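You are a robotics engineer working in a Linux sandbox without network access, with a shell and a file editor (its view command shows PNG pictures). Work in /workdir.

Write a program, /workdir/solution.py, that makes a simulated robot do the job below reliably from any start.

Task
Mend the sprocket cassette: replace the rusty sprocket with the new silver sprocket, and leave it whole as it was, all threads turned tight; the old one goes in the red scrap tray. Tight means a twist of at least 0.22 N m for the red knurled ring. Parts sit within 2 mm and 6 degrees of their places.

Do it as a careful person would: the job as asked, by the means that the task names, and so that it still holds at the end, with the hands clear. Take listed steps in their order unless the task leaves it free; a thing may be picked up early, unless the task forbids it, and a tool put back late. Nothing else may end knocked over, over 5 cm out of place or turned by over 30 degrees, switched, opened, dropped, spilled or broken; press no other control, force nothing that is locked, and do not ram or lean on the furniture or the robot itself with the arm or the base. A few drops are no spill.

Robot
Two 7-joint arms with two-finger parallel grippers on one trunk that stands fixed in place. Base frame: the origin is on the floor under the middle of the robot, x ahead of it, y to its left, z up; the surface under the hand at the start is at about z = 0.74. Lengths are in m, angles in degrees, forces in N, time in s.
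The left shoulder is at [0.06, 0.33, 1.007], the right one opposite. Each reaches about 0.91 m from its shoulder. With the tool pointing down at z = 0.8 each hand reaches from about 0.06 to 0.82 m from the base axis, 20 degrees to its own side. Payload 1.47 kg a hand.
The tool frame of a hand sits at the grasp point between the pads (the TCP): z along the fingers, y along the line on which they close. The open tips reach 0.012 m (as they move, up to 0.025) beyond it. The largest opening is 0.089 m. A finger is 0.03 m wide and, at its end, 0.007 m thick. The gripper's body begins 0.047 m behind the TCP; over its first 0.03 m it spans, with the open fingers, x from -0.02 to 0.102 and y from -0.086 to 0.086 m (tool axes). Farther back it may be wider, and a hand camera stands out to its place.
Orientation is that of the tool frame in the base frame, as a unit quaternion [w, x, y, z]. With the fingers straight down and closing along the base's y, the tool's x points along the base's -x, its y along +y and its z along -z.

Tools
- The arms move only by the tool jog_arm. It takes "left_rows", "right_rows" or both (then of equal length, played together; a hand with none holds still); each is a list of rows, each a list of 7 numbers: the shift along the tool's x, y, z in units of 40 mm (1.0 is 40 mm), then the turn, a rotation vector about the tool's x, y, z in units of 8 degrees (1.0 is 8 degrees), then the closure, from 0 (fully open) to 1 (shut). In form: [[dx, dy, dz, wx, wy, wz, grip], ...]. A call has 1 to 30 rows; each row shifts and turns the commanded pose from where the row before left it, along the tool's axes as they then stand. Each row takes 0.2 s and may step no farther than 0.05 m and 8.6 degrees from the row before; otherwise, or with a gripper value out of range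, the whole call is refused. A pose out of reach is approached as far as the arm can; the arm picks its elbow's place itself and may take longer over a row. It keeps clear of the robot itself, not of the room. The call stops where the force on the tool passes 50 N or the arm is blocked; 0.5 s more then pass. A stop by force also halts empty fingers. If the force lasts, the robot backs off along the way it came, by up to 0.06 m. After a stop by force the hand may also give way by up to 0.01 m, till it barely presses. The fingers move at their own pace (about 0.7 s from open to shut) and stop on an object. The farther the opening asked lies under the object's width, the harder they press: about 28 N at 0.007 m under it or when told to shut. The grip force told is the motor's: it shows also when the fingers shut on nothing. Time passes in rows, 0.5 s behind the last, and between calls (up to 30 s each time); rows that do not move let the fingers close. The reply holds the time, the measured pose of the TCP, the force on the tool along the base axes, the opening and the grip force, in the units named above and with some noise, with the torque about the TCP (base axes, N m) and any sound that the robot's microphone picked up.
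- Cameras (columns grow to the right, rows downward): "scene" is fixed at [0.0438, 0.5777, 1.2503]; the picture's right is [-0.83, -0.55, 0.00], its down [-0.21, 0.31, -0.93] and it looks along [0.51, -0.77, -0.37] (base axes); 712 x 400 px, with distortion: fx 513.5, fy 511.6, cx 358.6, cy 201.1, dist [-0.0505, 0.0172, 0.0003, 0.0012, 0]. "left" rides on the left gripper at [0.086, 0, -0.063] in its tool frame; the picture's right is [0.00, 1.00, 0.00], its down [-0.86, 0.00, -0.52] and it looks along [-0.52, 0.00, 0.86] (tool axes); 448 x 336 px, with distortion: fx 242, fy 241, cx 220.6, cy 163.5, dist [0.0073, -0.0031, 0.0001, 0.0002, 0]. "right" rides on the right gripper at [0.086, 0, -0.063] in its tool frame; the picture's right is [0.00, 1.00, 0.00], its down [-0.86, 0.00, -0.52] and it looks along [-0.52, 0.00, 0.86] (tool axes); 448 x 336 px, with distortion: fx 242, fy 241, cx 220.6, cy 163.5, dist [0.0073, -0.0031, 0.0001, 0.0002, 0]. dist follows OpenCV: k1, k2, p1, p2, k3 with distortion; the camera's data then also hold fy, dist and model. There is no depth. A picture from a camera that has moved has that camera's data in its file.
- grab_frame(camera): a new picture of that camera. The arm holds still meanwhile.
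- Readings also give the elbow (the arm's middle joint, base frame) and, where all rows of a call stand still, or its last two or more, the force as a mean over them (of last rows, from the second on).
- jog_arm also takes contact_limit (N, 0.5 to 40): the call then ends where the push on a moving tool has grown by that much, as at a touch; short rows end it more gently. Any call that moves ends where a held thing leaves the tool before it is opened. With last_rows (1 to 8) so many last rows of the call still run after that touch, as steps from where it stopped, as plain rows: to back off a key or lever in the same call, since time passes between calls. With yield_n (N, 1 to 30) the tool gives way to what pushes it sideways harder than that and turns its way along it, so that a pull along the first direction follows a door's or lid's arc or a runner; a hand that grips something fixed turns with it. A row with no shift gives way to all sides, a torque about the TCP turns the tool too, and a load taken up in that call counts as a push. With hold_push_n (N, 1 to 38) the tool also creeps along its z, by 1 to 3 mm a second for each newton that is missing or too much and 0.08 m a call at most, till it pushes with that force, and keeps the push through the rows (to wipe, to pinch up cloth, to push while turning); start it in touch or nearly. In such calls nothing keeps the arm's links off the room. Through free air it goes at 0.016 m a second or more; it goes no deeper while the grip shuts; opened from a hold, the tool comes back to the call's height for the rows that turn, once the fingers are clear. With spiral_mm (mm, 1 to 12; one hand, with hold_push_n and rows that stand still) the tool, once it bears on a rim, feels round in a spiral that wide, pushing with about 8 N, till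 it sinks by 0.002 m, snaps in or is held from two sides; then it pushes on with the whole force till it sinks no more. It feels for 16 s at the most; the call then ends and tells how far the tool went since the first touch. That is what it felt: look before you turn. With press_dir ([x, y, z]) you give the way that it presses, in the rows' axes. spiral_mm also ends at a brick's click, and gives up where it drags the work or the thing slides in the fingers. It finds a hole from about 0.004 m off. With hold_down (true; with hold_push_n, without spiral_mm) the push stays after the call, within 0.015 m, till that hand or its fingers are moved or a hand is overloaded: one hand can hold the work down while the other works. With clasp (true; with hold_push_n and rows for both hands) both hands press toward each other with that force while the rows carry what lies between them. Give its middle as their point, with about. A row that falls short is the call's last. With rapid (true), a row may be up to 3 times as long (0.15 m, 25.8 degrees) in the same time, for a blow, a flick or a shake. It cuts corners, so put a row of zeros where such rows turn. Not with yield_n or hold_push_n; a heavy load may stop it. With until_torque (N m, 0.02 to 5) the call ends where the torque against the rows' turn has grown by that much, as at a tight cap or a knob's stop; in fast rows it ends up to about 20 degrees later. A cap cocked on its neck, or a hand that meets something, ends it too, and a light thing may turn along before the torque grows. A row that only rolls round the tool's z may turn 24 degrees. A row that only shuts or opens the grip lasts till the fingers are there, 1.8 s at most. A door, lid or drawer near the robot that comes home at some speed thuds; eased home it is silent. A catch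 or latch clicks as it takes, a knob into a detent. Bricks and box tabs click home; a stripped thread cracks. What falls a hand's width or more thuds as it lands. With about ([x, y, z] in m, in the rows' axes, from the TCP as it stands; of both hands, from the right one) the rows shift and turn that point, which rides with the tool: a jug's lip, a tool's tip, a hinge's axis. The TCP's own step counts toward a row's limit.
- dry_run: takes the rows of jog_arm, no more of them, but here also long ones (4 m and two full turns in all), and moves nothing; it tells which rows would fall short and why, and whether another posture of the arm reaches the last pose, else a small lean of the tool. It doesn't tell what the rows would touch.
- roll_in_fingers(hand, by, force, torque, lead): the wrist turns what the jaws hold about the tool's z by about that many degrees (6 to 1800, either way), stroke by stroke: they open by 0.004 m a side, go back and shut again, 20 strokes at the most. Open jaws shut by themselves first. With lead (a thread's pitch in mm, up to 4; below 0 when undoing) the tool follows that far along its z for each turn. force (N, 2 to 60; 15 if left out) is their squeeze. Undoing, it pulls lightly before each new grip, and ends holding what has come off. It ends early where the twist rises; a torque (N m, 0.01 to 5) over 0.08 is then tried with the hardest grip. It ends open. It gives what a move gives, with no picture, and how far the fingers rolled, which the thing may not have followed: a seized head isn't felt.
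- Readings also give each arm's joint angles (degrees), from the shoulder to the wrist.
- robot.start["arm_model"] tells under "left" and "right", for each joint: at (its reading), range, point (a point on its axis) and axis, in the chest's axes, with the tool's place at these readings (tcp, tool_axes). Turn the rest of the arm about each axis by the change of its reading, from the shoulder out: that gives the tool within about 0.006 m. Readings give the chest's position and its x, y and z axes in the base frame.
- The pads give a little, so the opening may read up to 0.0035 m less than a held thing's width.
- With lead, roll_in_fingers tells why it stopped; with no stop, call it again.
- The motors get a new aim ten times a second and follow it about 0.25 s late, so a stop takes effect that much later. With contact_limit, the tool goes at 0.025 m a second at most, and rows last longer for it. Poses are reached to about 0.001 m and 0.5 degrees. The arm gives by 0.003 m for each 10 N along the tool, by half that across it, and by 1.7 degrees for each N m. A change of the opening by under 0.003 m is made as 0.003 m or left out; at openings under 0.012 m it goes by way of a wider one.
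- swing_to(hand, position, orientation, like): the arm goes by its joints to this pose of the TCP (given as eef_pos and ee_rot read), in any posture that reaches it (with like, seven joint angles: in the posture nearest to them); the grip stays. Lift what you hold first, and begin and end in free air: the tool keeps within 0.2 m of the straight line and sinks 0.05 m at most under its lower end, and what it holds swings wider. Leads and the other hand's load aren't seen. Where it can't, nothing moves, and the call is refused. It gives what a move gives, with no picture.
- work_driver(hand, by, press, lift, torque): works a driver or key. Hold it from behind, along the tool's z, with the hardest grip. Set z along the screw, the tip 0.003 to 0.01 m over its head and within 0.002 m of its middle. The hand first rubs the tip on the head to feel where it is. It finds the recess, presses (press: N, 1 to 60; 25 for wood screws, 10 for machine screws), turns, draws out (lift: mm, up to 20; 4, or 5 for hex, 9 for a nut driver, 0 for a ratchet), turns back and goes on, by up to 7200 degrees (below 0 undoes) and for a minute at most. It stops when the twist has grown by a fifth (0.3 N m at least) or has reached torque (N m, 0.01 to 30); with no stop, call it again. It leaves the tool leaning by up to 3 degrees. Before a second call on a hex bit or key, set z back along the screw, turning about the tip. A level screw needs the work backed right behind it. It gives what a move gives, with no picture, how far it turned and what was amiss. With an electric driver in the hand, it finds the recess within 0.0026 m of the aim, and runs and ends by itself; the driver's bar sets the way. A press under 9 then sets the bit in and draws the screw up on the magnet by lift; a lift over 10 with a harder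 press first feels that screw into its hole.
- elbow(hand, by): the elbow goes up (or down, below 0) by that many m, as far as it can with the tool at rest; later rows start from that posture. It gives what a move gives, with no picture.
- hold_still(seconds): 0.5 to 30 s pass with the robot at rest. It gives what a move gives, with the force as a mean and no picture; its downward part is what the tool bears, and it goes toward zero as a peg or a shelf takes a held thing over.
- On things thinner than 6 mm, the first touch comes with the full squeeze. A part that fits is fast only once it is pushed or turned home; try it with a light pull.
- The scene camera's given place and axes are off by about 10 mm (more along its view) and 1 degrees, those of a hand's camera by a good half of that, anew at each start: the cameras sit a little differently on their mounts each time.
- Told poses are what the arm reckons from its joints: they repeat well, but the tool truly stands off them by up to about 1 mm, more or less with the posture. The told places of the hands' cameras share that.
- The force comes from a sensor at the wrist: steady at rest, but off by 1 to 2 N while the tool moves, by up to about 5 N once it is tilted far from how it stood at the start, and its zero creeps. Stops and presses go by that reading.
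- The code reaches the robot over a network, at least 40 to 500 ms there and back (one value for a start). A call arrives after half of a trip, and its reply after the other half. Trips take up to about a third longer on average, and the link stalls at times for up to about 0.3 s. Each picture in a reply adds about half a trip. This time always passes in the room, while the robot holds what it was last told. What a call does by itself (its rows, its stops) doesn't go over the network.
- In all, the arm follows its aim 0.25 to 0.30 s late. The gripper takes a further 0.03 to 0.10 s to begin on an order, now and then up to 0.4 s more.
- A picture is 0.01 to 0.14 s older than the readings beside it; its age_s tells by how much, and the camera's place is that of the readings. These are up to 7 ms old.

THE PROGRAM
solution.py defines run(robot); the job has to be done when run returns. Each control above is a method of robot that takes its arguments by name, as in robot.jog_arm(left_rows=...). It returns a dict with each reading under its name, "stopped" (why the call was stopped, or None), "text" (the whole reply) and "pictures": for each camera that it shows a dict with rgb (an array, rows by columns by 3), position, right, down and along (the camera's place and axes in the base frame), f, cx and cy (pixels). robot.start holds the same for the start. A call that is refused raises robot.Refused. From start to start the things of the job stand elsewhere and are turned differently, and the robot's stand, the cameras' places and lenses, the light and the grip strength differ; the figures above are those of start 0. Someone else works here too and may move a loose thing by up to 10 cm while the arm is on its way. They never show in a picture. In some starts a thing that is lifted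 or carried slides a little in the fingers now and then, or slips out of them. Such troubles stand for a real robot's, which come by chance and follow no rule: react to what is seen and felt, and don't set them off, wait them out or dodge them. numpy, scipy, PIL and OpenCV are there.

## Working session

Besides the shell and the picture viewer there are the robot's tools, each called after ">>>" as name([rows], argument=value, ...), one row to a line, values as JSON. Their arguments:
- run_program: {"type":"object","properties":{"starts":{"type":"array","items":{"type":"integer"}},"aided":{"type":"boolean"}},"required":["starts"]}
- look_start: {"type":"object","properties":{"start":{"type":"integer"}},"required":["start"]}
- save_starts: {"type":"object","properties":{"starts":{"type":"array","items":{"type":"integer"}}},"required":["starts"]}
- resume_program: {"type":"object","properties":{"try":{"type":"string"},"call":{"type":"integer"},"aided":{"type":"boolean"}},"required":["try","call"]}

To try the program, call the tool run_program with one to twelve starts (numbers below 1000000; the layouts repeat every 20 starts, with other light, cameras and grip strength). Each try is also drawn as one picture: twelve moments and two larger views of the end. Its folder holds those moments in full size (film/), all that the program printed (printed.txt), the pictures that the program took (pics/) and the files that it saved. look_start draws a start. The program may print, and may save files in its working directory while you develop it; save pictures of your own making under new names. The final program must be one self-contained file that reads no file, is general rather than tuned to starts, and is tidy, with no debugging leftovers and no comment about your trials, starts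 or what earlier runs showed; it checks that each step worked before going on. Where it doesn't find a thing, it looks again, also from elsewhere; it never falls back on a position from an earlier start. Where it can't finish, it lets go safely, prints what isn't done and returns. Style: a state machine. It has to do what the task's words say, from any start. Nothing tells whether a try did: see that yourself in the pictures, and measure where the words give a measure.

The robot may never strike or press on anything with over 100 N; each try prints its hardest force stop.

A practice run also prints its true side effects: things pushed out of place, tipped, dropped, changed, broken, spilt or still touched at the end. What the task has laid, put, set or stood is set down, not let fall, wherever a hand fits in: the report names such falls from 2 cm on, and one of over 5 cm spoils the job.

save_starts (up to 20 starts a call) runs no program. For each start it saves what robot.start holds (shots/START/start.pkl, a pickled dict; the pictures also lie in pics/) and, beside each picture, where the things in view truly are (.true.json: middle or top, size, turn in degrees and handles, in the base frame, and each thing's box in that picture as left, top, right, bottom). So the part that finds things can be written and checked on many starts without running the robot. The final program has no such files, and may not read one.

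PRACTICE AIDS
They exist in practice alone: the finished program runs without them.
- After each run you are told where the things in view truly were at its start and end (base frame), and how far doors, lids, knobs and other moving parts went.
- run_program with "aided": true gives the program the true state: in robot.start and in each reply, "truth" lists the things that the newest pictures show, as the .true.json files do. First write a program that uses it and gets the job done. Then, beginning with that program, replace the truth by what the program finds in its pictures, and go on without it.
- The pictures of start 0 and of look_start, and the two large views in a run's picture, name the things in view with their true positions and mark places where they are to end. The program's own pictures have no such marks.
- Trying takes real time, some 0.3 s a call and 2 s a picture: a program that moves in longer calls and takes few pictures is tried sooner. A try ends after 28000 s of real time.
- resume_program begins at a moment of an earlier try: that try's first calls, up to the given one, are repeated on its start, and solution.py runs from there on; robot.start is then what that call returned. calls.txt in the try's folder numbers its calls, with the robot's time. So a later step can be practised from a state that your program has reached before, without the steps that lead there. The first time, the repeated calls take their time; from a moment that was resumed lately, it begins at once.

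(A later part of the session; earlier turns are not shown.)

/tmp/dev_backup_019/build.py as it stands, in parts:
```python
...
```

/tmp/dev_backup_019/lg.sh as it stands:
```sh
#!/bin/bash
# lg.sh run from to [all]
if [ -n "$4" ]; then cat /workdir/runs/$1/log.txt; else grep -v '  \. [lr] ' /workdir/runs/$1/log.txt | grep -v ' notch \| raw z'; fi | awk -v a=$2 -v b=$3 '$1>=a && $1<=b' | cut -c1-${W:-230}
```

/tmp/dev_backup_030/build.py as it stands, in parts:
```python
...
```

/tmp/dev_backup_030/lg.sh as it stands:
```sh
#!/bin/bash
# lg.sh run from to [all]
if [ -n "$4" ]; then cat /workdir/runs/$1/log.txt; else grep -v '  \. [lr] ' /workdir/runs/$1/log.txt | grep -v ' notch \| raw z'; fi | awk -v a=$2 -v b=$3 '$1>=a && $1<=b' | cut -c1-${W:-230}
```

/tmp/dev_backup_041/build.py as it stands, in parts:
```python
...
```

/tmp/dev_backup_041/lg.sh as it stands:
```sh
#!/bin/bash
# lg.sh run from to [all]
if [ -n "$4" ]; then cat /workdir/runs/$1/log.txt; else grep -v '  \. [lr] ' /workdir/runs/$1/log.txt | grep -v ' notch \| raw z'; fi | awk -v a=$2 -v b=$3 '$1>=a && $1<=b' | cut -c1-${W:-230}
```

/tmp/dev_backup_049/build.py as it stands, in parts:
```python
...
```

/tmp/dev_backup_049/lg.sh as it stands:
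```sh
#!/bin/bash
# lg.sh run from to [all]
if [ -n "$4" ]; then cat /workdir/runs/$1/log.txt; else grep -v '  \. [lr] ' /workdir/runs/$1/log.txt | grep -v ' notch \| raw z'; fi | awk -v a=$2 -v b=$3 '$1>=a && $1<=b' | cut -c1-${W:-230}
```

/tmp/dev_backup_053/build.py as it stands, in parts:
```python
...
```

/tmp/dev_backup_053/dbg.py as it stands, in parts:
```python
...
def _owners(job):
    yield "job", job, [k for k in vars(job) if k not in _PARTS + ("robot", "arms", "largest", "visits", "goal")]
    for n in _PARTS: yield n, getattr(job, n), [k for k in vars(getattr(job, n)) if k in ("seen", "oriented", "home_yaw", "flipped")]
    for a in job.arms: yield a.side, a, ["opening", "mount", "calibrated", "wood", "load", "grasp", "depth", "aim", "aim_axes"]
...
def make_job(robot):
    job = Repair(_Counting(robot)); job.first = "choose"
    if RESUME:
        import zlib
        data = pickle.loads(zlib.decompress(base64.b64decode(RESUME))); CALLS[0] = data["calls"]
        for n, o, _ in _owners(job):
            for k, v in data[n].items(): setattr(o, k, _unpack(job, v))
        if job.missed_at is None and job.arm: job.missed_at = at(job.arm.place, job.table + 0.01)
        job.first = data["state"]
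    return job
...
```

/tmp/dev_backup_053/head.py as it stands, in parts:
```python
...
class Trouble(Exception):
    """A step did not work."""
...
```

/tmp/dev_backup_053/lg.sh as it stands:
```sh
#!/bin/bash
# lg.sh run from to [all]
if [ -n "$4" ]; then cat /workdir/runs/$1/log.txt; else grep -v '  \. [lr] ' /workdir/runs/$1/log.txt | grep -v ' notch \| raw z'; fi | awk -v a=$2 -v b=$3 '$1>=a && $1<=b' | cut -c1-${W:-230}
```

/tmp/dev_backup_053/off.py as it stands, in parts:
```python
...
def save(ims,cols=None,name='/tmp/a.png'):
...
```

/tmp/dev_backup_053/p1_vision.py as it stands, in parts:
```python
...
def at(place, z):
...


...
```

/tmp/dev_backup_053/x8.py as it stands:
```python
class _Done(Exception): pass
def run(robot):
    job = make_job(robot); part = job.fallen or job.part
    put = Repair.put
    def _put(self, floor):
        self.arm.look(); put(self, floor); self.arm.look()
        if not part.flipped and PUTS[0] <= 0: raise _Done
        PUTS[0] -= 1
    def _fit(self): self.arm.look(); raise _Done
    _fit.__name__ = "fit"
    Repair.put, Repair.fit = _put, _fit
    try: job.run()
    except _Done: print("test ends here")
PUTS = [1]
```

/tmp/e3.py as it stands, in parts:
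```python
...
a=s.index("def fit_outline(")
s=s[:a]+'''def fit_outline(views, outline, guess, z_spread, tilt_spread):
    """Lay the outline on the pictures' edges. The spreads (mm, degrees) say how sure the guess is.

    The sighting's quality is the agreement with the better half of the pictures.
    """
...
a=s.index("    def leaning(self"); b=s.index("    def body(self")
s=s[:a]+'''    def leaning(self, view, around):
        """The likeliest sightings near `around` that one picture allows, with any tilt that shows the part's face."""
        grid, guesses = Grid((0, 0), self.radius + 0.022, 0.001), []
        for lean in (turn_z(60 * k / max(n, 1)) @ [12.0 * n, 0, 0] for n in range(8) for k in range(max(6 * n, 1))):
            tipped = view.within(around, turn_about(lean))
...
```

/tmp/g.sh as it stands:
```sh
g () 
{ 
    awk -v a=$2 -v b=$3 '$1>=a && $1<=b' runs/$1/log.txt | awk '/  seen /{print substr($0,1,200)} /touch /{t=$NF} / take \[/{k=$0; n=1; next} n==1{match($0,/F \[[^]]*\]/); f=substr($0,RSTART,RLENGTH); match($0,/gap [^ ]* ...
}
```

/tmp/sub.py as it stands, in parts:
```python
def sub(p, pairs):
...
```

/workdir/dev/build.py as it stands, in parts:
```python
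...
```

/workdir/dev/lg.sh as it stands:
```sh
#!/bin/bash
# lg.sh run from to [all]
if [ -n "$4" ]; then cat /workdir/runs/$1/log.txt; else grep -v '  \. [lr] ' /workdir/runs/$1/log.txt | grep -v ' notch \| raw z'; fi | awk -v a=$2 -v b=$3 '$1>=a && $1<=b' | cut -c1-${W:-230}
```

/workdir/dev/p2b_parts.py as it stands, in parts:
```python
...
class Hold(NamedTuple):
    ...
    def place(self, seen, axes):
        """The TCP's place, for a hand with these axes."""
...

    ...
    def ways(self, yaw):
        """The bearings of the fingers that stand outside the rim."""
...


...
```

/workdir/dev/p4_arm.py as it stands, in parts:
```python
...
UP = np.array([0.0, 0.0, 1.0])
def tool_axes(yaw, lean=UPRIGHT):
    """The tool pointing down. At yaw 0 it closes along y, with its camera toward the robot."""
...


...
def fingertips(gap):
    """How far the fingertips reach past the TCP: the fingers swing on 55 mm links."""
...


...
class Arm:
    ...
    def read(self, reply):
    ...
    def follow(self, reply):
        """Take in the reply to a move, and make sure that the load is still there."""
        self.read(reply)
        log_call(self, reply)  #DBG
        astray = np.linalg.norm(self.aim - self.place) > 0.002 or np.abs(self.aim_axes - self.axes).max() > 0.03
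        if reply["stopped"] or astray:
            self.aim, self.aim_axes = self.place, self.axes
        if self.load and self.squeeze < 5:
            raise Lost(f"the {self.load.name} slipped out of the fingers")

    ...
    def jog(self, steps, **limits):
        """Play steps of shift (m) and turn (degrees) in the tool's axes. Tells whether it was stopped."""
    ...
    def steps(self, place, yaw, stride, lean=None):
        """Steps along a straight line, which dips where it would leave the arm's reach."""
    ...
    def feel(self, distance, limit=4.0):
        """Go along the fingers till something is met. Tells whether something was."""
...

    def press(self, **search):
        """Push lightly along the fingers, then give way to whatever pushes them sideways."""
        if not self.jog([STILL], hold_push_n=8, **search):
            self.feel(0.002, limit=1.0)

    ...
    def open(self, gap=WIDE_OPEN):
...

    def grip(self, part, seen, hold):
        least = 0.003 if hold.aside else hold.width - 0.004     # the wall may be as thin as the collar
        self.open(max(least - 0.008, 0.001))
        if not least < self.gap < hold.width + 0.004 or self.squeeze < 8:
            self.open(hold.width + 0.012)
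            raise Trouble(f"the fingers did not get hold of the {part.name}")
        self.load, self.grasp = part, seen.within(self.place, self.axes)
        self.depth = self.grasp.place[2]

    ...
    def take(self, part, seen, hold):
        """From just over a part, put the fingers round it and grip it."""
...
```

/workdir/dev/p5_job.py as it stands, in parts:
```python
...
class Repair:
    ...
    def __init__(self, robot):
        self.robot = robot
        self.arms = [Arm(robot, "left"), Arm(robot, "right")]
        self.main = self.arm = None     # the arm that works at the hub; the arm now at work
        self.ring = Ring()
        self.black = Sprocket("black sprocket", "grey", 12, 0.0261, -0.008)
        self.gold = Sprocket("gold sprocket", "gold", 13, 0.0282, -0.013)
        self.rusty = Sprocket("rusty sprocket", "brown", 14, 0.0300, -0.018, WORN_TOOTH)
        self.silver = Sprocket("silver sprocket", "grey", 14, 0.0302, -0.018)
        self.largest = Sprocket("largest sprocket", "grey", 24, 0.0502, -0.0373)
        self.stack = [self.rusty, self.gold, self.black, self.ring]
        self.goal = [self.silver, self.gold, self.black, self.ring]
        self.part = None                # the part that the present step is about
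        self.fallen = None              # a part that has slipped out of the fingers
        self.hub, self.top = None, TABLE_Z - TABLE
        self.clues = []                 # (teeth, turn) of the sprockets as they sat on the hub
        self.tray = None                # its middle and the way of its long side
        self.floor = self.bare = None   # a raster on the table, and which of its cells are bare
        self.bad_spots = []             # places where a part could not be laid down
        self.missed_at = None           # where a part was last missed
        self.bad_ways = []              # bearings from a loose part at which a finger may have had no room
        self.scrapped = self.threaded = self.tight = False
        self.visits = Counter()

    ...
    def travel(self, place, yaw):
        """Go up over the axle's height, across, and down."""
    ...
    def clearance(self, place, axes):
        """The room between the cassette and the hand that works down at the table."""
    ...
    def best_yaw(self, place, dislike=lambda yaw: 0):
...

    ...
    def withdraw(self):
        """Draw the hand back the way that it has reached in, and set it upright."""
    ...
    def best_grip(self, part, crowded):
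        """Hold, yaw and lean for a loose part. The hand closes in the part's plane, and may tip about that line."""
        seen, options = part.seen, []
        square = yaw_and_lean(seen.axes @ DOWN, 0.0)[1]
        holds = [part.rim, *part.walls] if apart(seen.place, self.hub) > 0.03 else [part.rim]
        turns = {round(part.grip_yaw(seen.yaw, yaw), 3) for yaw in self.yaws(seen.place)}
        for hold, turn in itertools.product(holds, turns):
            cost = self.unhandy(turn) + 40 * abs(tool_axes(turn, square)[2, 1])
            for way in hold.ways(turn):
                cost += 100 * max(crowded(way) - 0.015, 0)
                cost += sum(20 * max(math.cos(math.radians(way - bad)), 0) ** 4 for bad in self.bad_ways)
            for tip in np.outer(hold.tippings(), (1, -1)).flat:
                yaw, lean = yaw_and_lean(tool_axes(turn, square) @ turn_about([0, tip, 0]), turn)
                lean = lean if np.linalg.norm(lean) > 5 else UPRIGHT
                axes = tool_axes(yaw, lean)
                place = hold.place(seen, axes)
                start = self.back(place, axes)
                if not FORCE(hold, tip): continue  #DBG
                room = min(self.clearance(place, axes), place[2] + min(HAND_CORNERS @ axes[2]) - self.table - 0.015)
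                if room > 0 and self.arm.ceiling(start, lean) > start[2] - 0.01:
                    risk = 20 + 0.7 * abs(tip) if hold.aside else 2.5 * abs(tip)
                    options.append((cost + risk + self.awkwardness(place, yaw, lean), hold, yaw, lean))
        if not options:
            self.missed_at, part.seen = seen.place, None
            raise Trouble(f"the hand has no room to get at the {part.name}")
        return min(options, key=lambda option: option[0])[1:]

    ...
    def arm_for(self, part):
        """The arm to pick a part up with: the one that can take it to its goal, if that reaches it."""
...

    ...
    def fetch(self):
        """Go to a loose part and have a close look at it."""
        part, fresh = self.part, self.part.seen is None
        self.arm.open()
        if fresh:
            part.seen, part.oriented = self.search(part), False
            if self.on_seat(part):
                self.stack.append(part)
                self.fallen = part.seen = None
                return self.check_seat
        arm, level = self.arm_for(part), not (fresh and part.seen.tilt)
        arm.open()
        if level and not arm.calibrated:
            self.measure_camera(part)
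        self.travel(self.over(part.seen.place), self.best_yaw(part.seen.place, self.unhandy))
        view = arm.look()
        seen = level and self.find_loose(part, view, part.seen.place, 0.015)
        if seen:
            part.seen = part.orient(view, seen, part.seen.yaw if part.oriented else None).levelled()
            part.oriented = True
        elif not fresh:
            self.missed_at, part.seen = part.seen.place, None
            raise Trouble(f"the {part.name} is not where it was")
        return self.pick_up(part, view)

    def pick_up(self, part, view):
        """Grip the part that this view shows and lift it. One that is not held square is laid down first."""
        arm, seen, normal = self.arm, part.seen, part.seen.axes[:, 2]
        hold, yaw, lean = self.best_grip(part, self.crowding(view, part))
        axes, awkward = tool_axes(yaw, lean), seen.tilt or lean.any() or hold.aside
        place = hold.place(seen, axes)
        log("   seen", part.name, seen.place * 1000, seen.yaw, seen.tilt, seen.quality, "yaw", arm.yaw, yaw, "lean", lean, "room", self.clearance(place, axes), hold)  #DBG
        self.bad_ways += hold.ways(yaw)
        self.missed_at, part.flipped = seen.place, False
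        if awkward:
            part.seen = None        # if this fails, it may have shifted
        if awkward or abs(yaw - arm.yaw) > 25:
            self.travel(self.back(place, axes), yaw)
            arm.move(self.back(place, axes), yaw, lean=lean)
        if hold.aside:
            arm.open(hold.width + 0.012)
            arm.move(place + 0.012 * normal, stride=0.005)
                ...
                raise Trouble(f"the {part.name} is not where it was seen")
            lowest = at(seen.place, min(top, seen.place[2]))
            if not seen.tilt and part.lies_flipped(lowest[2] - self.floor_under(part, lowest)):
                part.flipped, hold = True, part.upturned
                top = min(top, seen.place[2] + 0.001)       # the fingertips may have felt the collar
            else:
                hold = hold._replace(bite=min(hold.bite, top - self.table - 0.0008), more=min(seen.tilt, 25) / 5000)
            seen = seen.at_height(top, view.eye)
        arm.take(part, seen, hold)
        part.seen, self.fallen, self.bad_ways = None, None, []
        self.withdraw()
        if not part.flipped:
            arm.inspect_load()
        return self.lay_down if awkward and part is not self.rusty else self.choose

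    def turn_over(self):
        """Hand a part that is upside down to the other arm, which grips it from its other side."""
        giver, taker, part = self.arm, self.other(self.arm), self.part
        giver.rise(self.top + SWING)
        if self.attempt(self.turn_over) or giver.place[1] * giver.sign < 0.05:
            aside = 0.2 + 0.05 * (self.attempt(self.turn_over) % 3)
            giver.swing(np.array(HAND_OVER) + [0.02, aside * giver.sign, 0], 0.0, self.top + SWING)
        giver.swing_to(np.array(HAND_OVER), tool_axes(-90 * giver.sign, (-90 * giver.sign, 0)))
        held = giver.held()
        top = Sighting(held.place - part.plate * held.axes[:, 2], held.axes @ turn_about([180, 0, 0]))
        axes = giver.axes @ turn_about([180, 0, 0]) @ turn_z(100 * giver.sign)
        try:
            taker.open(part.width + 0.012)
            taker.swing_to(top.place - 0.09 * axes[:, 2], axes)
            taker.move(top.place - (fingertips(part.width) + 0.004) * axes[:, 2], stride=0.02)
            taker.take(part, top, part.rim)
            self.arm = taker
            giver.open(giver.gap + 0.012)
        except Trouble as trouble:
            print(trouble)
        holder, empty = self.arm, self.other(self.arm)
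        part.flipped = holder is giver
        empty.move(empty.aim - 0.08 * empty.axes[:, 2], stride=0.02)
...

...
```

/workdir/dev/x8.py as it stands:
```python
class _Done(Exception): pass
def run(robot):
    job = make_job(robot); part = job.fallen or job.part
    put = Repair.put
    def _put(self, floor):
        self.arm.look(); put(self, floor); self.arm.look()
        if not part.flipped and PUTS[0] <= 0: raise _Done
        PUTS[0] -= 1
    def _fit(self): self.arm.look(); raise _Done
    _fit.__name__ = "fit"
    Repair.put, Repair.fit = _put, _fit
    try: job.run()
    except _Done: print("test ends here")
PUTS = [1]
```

```bash
cd /workdir; source /tmp/g.sh; g 054_start33 1161 1610 | cut -c1-175 | grep -v PRINT; g 054_start26 352 700 | cut -c1-175 | grep -v PRINT; W=170 dev/lg.sh 054_start25 425 530 | grep -v 'PIC [0-9]* *$\|leaning\| notch\|from afar'
```

```text
1242.2    seen gold sprocket [544.63 -75.82 752.19] 17.54 17.27 0.9443 yaw -297.07 -280.92 lean [28.32 -16.11] room 0.019 [0.0137 0.002 0.004 0.0214]
      touch   take [0.0137 0.002 0.004 0.0214] deep -2.01  
1295.1    seen gold sprocket [544.75 -75.85 751.69] 17.60 17.37 0.9652 yaw -9.40 -301.72 lean [26.31 -21.66] room 0.0116 [0.0137 0.002 0.004 -0.0214]
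      touch   take [0.0137 0.002 0.004 -0.0214] deep -1.89  
1355.4    seen gold sprocket [544.79 -75.80 752.21] 17.68 17.08 0.9334 yaw -9.18 -301.74 lean [26.55 -21.03] room 0.0139 [0.0137 0.002 0.004 0.0214]
      touch   take [0.0137 0.002 0.004 0.0214] deep -1.78  
1416.0    seen gold sprocket [544.69 -75.83 751.92] 17.47 17.94 0.9516 yaw -9.29 -301.69 lean [25.97 -22.73] room 0.0115 [0.0137 0.002 0.004 -0.0214]
      touch   take [0.0137 0.002 0.004 -0.0214] deep -1.68  
1475.8    seen gold sprocket [544.70 -75.80 752.39] 17.53 17.57 0.9558 yaw -9.29 -56.11 lean [45.85 8.04] room 0.0166 [0.0137 0.002 0.004 -0.0214]
      touch   take [0.0137 0.002 0.004 -0.0214] deep -1.52  
1527.5    seen gold sprocket [544.66 -75.81 752.02] 17.59 17.57 0.9594 yaw -297.48 -301.71 lean [26.37 -21.88] room 0.0116 [0.0137 0.002 0.004 -0.0214]
      touch   take [0.0137 0.002 0.004 -0.0214] deep -1.45 F [-0.8 -0.2 0.1] gap 0. 20.20
1576.9    seen gold sprocket [546.12 -78.43 752.44] 18.42 17.70 0.9682 yaw -9.64 -301.11 lean [27.80 -20.54] room 0.0154 [0.0137 0.002 0.004 0.0214]
      touch   take [0.0137 0.002 0.004 0.0214] deep -1.57  
 414.2    seen gold sprocket [481.20 -102.81 752.63] 9.60 19.36 0.7983 yaw -296.50 -81.50 lean [47.80 -14.50] room 0.0168 [0.0137 0.002 0.004 -0.0214]
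      touch   take [0.0137 0.002 0.004 -0.0214] deep -1.94  
 465.3    seen gold sprocket [480.89 -102.71 752.37] 9.70 19.01 0.7859 yaw -296.50 -81.51 lean [48.40 -14.17] room 0.0177 [0.0137 0.002 0.004 -0.0214]
      touch   take [0.0137 0.002 0.004 -0.0214] deep -2.02  
 516.8    seen gold sprocket [480.73 -102.78 752.34] 9.85 19.07 0.7574 yaw -296.66 -81.28 lean [49.13 -14.09] room 0.0186 [0.0137 0.002 0.004 -0.0214]
      touch   take [0.0137 0.002 0.004 -0.0214] deep -1.93  
 570.0    seen gold sprocket [481.04 -102.74 752.23] 9.56 19.19 0.7896 yaw -296.40 -235.37 lean [-35.63 -42.58] room 0.0171 [0.0137 0.002 0.004 0.0214]
      touch   take [0.0137 0.002 0.004 0.0214] deep 0.7121 F [1.30 -0.1 3.20] gap 2.30 24.60
 620.4    seen gold sprocket [476.34 -106.47 751.47] 10.91 14.71 0.7475 yaw -8.49 -9.06 lean [-5.19 -31.28] room 0.0118 [0.0137 0.002 0.004 -0.0214]
      touch   take [0.0137 0.002 0.004 -0.0214] deep 1.22 F [0. 0.6 1.70] gap 6.40 0.1
 665.9    seen gold sprocket [474.82 -113.51 751.57] 5.04 15.80 0.7779 yaw -297.07 -14.88 lean [-8.96 -31.55] room 0.0161 [0.0137 0.002 0.004 -0.0214]
      touch   take [0.0137 0.002 0.004 -0.0214] deep 2.34 F [-0.3 -0.8 4.40] gap 3.50 25.30
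 427.4 PRINT the fingers did not get hold of the gold sprocket
 435.4 STATE fetch gold sprocket #265
 451.1    lead [0.4595 -0.1236 0.7428] [[0.4584 -0.1105 0.7433] 0.3637 0.9636]
 460.7    seen gold sprocket [458.84 -109.09 743.55] -20.72 0. 0.8439 yaw -296.15 -300.72 lean [27.51 -16.35] room 0.0308 [0.0137 0.002 0.004 0.0214]
 476.4    take [0.0137 0.002 0.004 0.0214] deep 0.6462
 485.7       PIC 295 gold sprocket [0.427, -0.164, 0.821] y-162.0 t148
 485.7    in hand gold sprocket NOT SEEN
 485.7 STATE lay_down gold sprocket #295
 490.2 HEARD heard: thud, thud | stopped in row 1 (right hand): the held thing left the tool; the commanded pose is now the measured one
 490.2 PRINT the right arm did not get where it was sent
 490.2 STATE lay_down gold sprocket #298
 494.0    in hand gold sprocket NOT SEEN
 494.0    spot [0.3501 -0.0583] seen 0.589 not bare 0.
 499.2    put gold sprocket over floor 12.94 [-0.3 -0.1 0.4]
 502.1 STATE pull rusty sprocket #305
 517.1    touch rusty sprocket found-expected 0.4936
 521.2    take [0.0596 0.004 0. 0.] deep 0.3403
 526.6    in hand rusty sprocket offset [-0.7324 0.7541 16.13] deep 0.3493 moved [0.9032 -0.5847 0.3472] 1.38 tilt 0.9801 q 0.9007 at [0.5305 -0.0707 0.9252]
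 526.6    hub yaw 270.14
 526.6 STATE scrap rusty sprocket #318
 529.5 DROP rusty sprocket [486.40 -288.90 941.10] from hub 222.95
 529.5 PRINT the rusty sprocket slipped (test)
 529.5 STATE note_loss rusty sprocket #319
```

```bash
cd /workdir; grep '  hub ' runs/054_start33/log.txt | head -1; W=190 dev/lg.sh 054_start33 1250 1259 all | tail -5; W=190 dev/lg.sh 054_start33 1538 1543 all | tail -5; W=190 dev/lg.sh 054_start25 476 491 all | grep ' \. ' ; W=190 dev/lg.sh 054_start33 1225 1243 all | grep PIC; ls runs/054_start33/pics | awk -F_ '{print $1}' | uniq | tr '\n' ' ' | grep -o '\b[78][0-9][0-9]\b' | tr '\n' ' '; grep -n 'grab_frame' runs/054_start33/calls.txt | awk '$0~/12[234][0-9]\./' | head
```

```text
  34.6    hub [579.58 -19.85] top 894.85 phase 0.017
1251.3       . r #764 1 [495.00 -117.20 849.10] -281.08 off [0.3 -0.3 -0.6] J [15 5 10 140 66 19 66] F [-0.6 0. 0.2] T [0.01 -0.06 -0.04] gap 26.00 0.  
1255.5       . r #765 17 [515.90 -77.20 784.60] -281.08 off [-0.1 -0. -0.7] J [16 21 14 130 81 12 52] F [-0.8 -0.4 0.1] T [0.06 -0.09 -0.05] gap 26.00 0.1  
1257.8       . r #766 8 [518.20 -75.80 775.70] -281.24 off [-1.40 -1.80 5.60] J [16 23 15 128 83 11 49] F [-1.30 -0.9 1.20] T [-0.01 -0.07 -0.08] gap 26.00 0.1 STOP 
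1257.8    take [0.0137 0.002 0.004 0.0214] deep -2.01
1257.8 PRINT the fingers do not get round the gold sprocket
1539.4       . r #918 9 [556.50 -92.70 780.20] -301.77 off [-1.70 -1.80 4.90] J [26 25 2 124 92 12 60] F [-1.10 -0.5 0.2] T [0.02 -0.11 -0.06] gap 25.60 0.1 STOP 
1539.4    take [0.0137 0.002 0.004 -0.0214] deep -1.45
1540.8       . r #919 1 [556.50 -92.60 780.30] -301.77 off [0. 0.1 0.1] J [26 25 2 124 93 12 60] F [-0.8 -0.2 0.1] T [0.03 -0.1 -0.06] gap 0. 20.20  
1542.3       . r #920 1 [556.60 -92.70 780.40] -301.77 off [0.1 0. 0.2] J [26 25 2 124 93 12 60] F [-0.7 -0.3 0.2] T [0.02 -0.09 -0.05] gap 26.00 0.  
1542.3 PRINT the fingers did not get hold of the gold sprocket
 476.4       . r #290 9 [438.20 -102.60 770.00] -300.79 off [0.6 0.4 3.40] J [46 13 -14 142 105 17 53] F [0.1 -0.8 0.6] T [0.05 0.06 0.05] gap 25.60 0.1 STOP 
 477.8       . r #291 1 [438.20 -102.50 770.20] -300.79 off [0. 0.1 0.2] J [46 13 -14 142 105 17 53] F [0.2 -0.4 0.7] T [0.08 0.03 0.04] gap 10.40 28.20  
 479.8       . r #292 6 [434.80 -107.90 779.70] -300.79 off [-0.1 0.2 -0.5] J [46 10 -14 144 102 16 56] F [0.1 -0.6 0.1] T [0.04 0.05 0.04] gap 10.40 27.70  
 483.9       . r #293 5 [413.70 -143.40 846.20] -300.79 off [-0. 0.2 -0.1] J [42 -10 -14 156 70 15 83] F [0. -0.6 0.2] T [0.04 0.03 0.04] gap 10.40 28.10  
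 485.7       . r #294 5 [414.20 -143.90 846.30] -300.67 off [0.5 -0.3 -0.] J [26 -2 2 141 0 41 148] F [-0.8 0. 0.1] T [-0.01 -0.11 0.01] gap 10.40 27.70  
 487.6       . r #296 4 [413.50 -143.60 942.50] -300.67 off [-0.2 -0. 0.6] J [25 -12 2 134 0 58 148] F [-0.4 0.3 0.6] T [-0.05 -0.06 0.01] gap 10.40 27.90  
 489.4       . r #297 5 [349.80 -57.80 942.10] -281.93 off [-0.3 0.5 0.2] J [33 -12 10 134 3 58 143] F [-0.4 0. 0.4] T [-0.01 -0.08 0.01] gap 1.60 9.70  
 490.2       . r #298 4 [350.10 -58.30 936.90] -281.93 off [-0. -0. 70.60] J [33 -12 10 134 3 58 143] F [-0.6 -0.4 0.7] T [0.04 -0.1 0.02] gap 0. 22.90 STOP heard: thud, thud | stopped in ro
1226.4       PIC 751 
1229.6       PIC 754 
1242.2       PIC 759 
700 701 705 708 711 714 720 723 726 729 733 737 740 744 747 749 762 766 767 771 774 777 780 786 789 792 795 799 803 806 810 813 818 834 837 840 843 849 867 870 873 876 881 745:745 1220.3 s grab_frame
748:748 1223.5 s grab_frame
751:751 1226.7 s grab_frame
754:754 1229.9 s grab_frame
759:759 1242.5 s grab_frame
```

```bash
cd /workdir; cat > /tmp/e.py <<'EOF'
exec(open('/tmp/sub.py').read())
sub('p4_arm.py',[("if self.load and self.squeeze < 5:","if self.load and (self.squeeze < 5 or self.gap < 0.002):"),
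("least = 0.003 if hold.aside else hold.width - 0.004 ","least = 0.0025 if hold.aside else hold.width - 0.004"),
("self.open(max(least - 0.008, 0.001))","self.open(max(least - 0.008, 0.0))"),
("""    def press(self, **search):
""","""    def brush(self, shift):
        \"\"\"Go slowly sideways, to push a light thing along. Anything firm stops it.\"\"\"
        self.jog(self.steps(self.aim + shift, None, 0.004), contact_limit=6.0)

    def press(self, **search):
"""),
])
sub('p5_job.py',[
("""        arm, level = self.arm_for(part), not (fresh and part.seen.tilt)
        arm.open()
""","""        arm, level = self.arm_for(part), not (fresh and part.seen.tilt)
        if part.seen.tilt > 80:
            return self.topple
        arm.open()
"""),
("""        arm.take(part, seen, hold)
        part.seen, self.fallen""","""        try:
            arm.take(part, seen, hold)
        except Trouble:
            out = at(seen.place[:2] - self.hub, 0.0)
            if hold.aside and np.linalg.norm(out) < 0.1:
                arm.brush(0.03 * out / np.linalg.norm(out))     # the finger in the bore drags it off the stand
            raise
        part.seen, self.fallen"""),
("""    def turn_over(self):
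""","""    def topple(self):
        \"\"\"Push a part that stands on its rim over by its upper edge, so that it comes to lie face up.\"\"\"
        arm, part = self.arm, self.part
        seen, face = part.seen, at(part.seen.axes[:, 2], 0.0)
        self.missed_at, part.seen = at(seen.place - part.radius * face, self.table + 0.01), None
        start = seen.place + 0.025 * face + (part.radius - 0.008 + fingertips(0.0)) * UP
        yaw = self.best_yaw(start)
        if min(self.clearance(place, tool_axes(yaw)) for place in (start, start - 0.04 * face)) <= 0:
            raise Trouble(f"the hand has no room to get at the {part.name}")
        self.travel(start + 0.04 * UP, yaw)
        arm.open(0.0)
        if not arm.feel(0.04):
            arm.brush(-0.04 * face)
        self.withdraw()
        return self.fetch

    def turn_over(self):
"""),
])
EOF
python3 /tmp/e.py; grep -E 'STATE' runs/054_start29/log.txt | awk '$1>410 && $1<460'; grep -E 'STATE' runs/054_start33/log.txt | awk '$1>1160 && $1<1200'; cat dev/x8.py >/dev/null
```

```text
 411.8 STATE note_loss red ring #252
 413.4 STATE fetch red ring #255
1160.5 STATE note_loss gold sprocket #706
1161.7 STATE fetch gold sprocket #709
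```

```bash
cd /workdir; python3 dev/build.py resume=runs/054_start29/state_255.pkl dev/x8.py
```

```text
1943 lines
```

>>> resume_program(try="054_start29", call=255, aided=true)

```text
start 29: the program ran to its end; ended at 616 s after 102 calls; force stops 0; side effects: none; picture: runs/055_start29/film.png
truly, at the start (base frame, m): new silver sprocket middle [0.571, 0.212, 0.766], turned -90.0 degrees; gold sprocket middle [0.58, 0.08, 0.879], turned -90.0 degrees; black sprocket middle [0.58, 0.08, 0.884], turned -90.0 degrees; red knurled ring middle [0.58, 0.08, 0.888], turned -90.0 degrees; rusty sprocket middle [0.58, 0.08, 0.874], turned -90.0 degrees; scrap tray top [0.553, -0.106, 0.744], turned -76.0 degrees; red scrap tray middle [0.553, -0.106, 0.752], turned -76.0 degrees
truly, at the end (base frame, m): new silver sprocket middle [0.571, 0.212, 0.766], turned -90.0 degrees; gold sprocket middle [0.58, 0.08, 0.879], turned -90.0 degrees; black sprocket middle [0.444, 0.144, 0.742], turned -117.0 degrees; red knurled ring middle [0.442, 0.017, 0.746], turned 122.0 degrees; rusty sprocket middle [0.58, 0.08, 0.874], turned -90.0 degrees; scrap tray top [0.553, -0.106, 0.744], turned -76.0 degrees; sprocket board middle [0.609, 0.288, 0.754], turned -90.0 degrees; red scrap tray middle [0.553, -0.106, 0.752], turned -76.0 degrees; dome board middle [0.617, 0.494, 0.752], turned -90.0 degrees; bell dome middle [0.665, 0.494, 0.765], turned -90.0 degrees; cassette leaflet middle [0.893, 0.118, 0.873], turned -74.0 degrees
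615s test ends here
```

```bash
cd /workdir; python3 dev/build.py resume=runs/054_start33/state_709.pkl dev/x8.py
```

```text
1943 lines
```

>>> resume_program(try="054_start33", call=709, aided=true)

```text
start 33: the program ran to its end; ended at 1952 s after 422 calls; force stops 0; side effects: none; picture: runs/056_start33/film.png
truly, at the start (base frame, m): new silver sprocket middle [0.419, 0.074, 0.766], turned -113.0 degrees; gold sprocket middle [0.58, -0.02, 0.879], turned -90.0 degrees; black sprocket middle [0.58, -0.02, 0.884], turned -90.0 degrees; red knurled ring middle [0.58, -0.02, 0.888], turned -90.0 degrees; rusty sprocket middle [0.58, -0.02, 0.874], turned -90.0 degrees; scrap tray top [0.562, -0.241, 0.744], turned -119.0 degrees; sprocket board middle [0.484, 0.128, 0.754], turned -113.0 degrees
truly, at the end (base frame, m): new silver sprocket middle [0.58, -0.02, 0.874], turned -90.0 degrees; gold sprocket middle [0.551, -0.083, 0.75], turned 44.0 degrees; black sprocket middle [0.421, -0.039, 0.742], turned -89.0 degrees; red knurled ring middle [0.445, -0.11, 0.746], turned -17.0 degrees; rusty sprocket middle [0.564, -0.246, 0.746], turned -47.0 degrees; scrap tray top [0.563, -0.246, 0.744], turned -120.0 degrees; red peg cap middle [0.555, 0.42, 0.763], turned -90.0 degrees; red peg cap middle [0.555, 0.368, 0.763], turned -90.0 degrees
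1263s the fingers did not get hold of the gold sprocket
1326s the fingers do not get round the gold sprocket
1390s the fingers do not get round the gold sprocket
1457s the fingers did not get hold of the gold sprocket
1521s the fingers do not get round the gold sprocket
1581s the fingers did not get hold of the gold sprocket
1634s the fingers did not get hold of the gold sprocket
1698s the fingers do not get round the gold sprocket
1759s the fingers did not get hold of the gold sprocket
1812s the fingers do not get round the gold sprocket
1880s the fingers did not get hold of the gold sprocket
1937s the fingers do not get round the gold sprocket
1952s Not done: the gold sprocket is not on the hub; the black sprocket is not on the hub; the red ring is not on the hub; the ring is not tightened.
```

```bash
cd /workdir; ls runs/056_start33/pics | grep png | head -14 | tr '\n' ' '; python3 - <<'EOF'
import glob
from PIL import Image
fs=sorted(glob.glob('/workdir/runs/056_start33/pics/*right.png'))
sel=[fs[i] for i in (0,1,2,8,9,12)]
W=Image.new('RGB',(448*3,672))
for i,f in enumerate(sel): W.paste(Image.open(f).convert('RGB'),(448*(i%3),336*(i//3)))
W.save('/tmp/a.png')
EOF
grep -A3 ' take \[' runs/056_start33/log.txt | grep -v '^--' | cut -c1-165 | head -16
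```

```text
1011_right.png 1014_right.png 1017_right.png 1020_right.png 1023_right.png 1040_right.png 1043_right.png 1046_right.png 1049_right.png 1054_right.png 1074_right.png 1077_right.png 1080_right.png 1083_right.png 1257.9    take [0.0137 0.002 0.004 -0.0214] deep -1.46
1259.1       . r #765 1 [556.20 -91.90 781.10] -301.40 off [0. 0. -0.1] J [12 26 18 123 90 5 58] F [-0.4 -0.2 0.3] T [0.02 -0.02 -0.03] gap 0. 22.40  
1260.5       . r #766 1 [556.20 -91.90 781.20] -301.40 off [0. 0. 0.] J [12 26 18 123 90 5 58] F [-0.6 -0.4 0.1] T [0.07 -0.06 -0.03] gap 26.00 0.  
1262.9       . r #767 8 [541.20 -117.50 781.50] -301.51 off [0.9 -0.2 0.3] J [10 23 17 128 96 7 52] F [-0.9 -0.3 -0.1] T [0.05 -0.11 -0.05] gap 26.00 0.  
1323.8    take [0.0137 0.002 0.004 0.0214] deep -1.75
1326.3       . r #800 8 [502.70 -109.50 773.90] -259.23 off [-0.1 0.2 0.1] J [5 20 19 133 67 18 38] F [-0.6 -0.4 -0.1] T [0.08 -0.08 -0.05] gap 25.60 0.2  
1326.3 PRINT the fingers do not get round the gold sprocket
1328.3       . r #801 6 [500.70 -115.40 783.70] -259.23 off [-0.2 0.1 -0.4] J [5 18 18 134 65 20 40] F [-0.8 -0.4 -0.3] T [0.1 -0.11 -0.06] gap 25.60 0.2  
1387.8    take [0.0137 0.002 0.004 0.0214] deep -1.55
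1390.2       . r #833 8 [506.50 -96.40 778.00] -300.70 off [-0.3 -0.7 0.] J [17 20 14 131 102 9 49] F [-0.9 -0.2 0.] T [0.05 -0.11 -0.06] gap 25.60 0.1  
1390.2 PRINT the fingers do not get round the gold sprocket
1392.2       . r #834 6 [502.50 -101.60 787.80] -300.70 off [-0.2 -0.5 -0.1] J [16 18 14 133 99 9 52] F [-0.7 -0.1 0.1] T [0.02 -0.08 -0.06] gap 25.60 0.1  
1451.9    take [0.0137 0.002 0.004 -0.0214] deep -0.8817
1453.3       . r #866 1 [558.40 -93.00 779.90] -300.76 off [0.2 0.1 0.] J [10 26 19 124 83 7 64] F [-0.9 -0.3 0.3] T [0.03 -0.1 -0.06] gap 0. 23.10  
1454.7       . r #867 1 [558.40 -93.00 779.90] -300.76 off [0.2 0.1 0.] J [10 26 19 124 83 7 64] F [-0.9 -0.4 0.3] T [0.04 -0.09 -0.06] gap 26.00 0.  
1457.0       . r #868 8 [543.20 -119.00 780.00] -300.76 off [0.4 -0.2 0.1] J [7 23 19 128 88 8 58] F [-1.10 -0.1 0.2] T [0. -0.13 -0.08] gap 26.00 0.  
```

View /tmp/a.png

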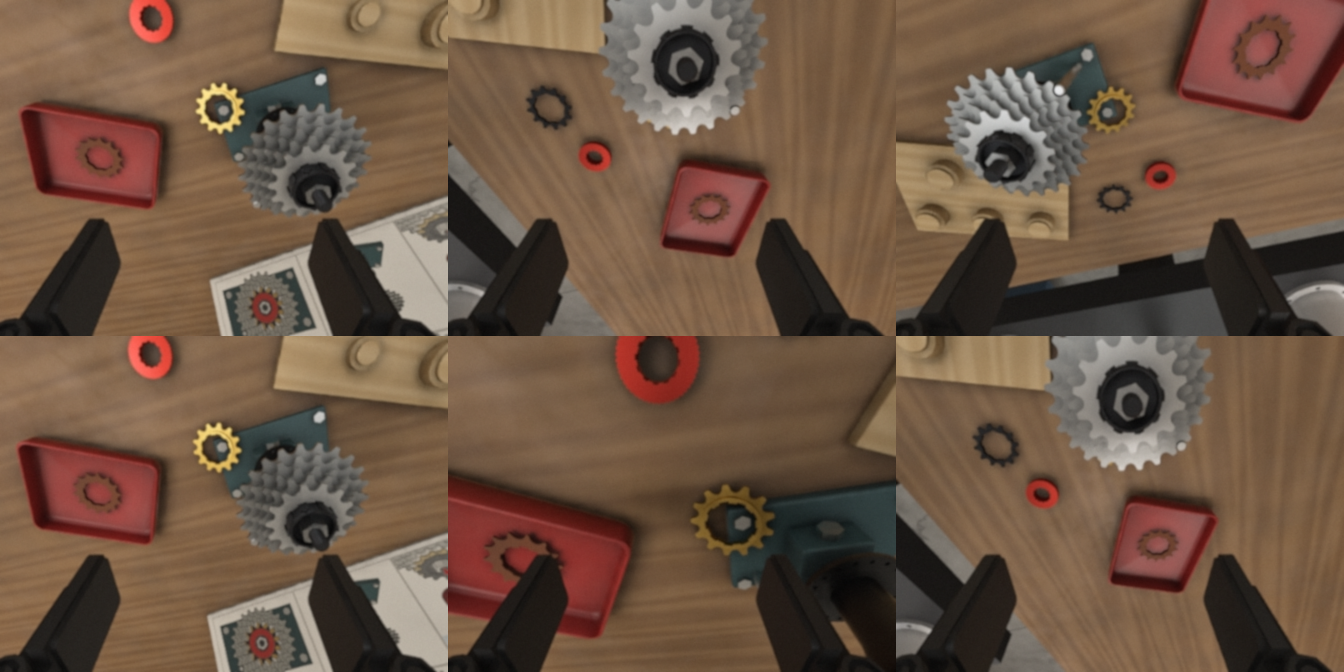

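```bash
cd /workdir; cat > /tmp/e.py <<'EOF'
exec(open('/tmp/sub.py').read())
sub('p4_arm.py',[
("""    def brush(self, shift):
        \"\"\"Go slowly sideways, to push a light thing along. Anything firm stops it.\"\"\"
        self.jog(self.steps(self.aim + shift, None, 0.004), contact_limit=6.0)

""",""),
])
sub('p5_job.py',[
("""        try:
            arm.take(part, seen, hold)
        except Trouble:
            out = at(seen.place[:2] - self.hub, 0.0)
            if hold.aside and np.linalg.norm(out) < 0.1:
                arm.brush(0.03 * out / np.linalg.norm(out))     # the finger in the bore drags it off the stand
            raise
        part.seen, self.fallen, self.bad_ways = None, None, []
""","""        arm.take(part, seen, hold)
        part.seen, self.fallen, self.bad_grips = None, None, []
"""),
("arm.brush(-0.04 * face)","arm.jog(arm.steps(start - 0.04 * face, None, 0.004), contact_limit=6.0)"),
("""        self.bad_ways = []              # bearings from a loose part at which a finger may have had no room
""","""        self.bad_grips = []             # (hold, yaw) of the grips that have failed on a loose part
"""),
("        self.bad_ways += hold.ways(yaw)\n","        self.bad_grips.append((hold, yaw))\n"),
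("""            for way in hold.ways(turn):
                cost += 100 * max(crowded(way) - 0.015, 0)
                cost += sum(20 * max(math.cos(math.radians(way - bad)), 0) ** 4 for bad in self.bad_ways)
""","""            cost += sum(100 * max(crowded(way) - 0.015, 0) for way in hold.ways(turn))
            cost += sum(15 + 30 * math.cos(math.radians(turn - yaw)) ** 4
                        for bad, yaw in self.bad_grips if bool(bad.aside) == bool(hold.aside))
"""),
])
sub('dbg.py',[("""        if job.missed_at is None and job.arm""","""        job.bad_grips = []
        if job.missed_at is None and job.arm"""),
('("robot", "arms", "largest", "visits", "goal")','("robot", "arms", "largest", "visits", "goal", "bad_grips")')])
EOF
python3 /tmp/e.py; python3 dev/build.py resume=runs/054_start33/state_709.pkl dev/x8.py
```

```text
1934 lines
```

>>> resume_program(try="054_start33", call=709, aided=true)

```text
start 33: the program ran to its end; ended at 1422 s after 141 calls; force stops 0; side effects: none; picture: runs/057_start33/film.png
truly, at the start (base frame, m): new silver sprocket middle [0.419, 0.074, 0.766], turned -113.0 degrees; gold sprocket middle [0.58, -0.02, 0.879], turned -90.0 degrees; black sprocket middle [0.58, -0.02, 0.884], turned -90.0 degrees; red knurled ring middle [0.58, -0.02, 0.888], turned -90.0 degrees; rusty sprocket middle [0.58, -0.02, 0.874], turned -90.0 degrees; scrap tray top [0.562, -0.241, 0.744], turned -119.0 degrees; sprocket board middle [0.484, 0.128, 0.754], turned -113.0 degrees
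truly, at the end (base frame, m): gold sprocket middle [0.428, -0.204, 0.742], turned -59.0 degrees; black sprocket middle [0.421, -0.039, 0.742], turned -89.0 degrees; red knurled ring middle [0.445, -0.11, 0.746], turned -17.0 degrees; rusty sprocket middle [0.562, -0.241, 0.746], turned -46.0 degrees; scrap tray top [0.561, -0.24, 0.744], turned -119.0 degrees; red scrap tray middle [0.561, -0.24, 0.752], turned -119.0 degrees; sprocket board middle [0.484, 0.128, 0.754], turned -114.0 degrees
1258s the fingers do not get round the gold sprocket
1422s test ends here
```

```bash
cd /workdir; python3 dev/build.py; rm -rf /tmp/dev_backup_057; cp -r dev /tmp/dev_backup_057
```

```text
1917 lines
```

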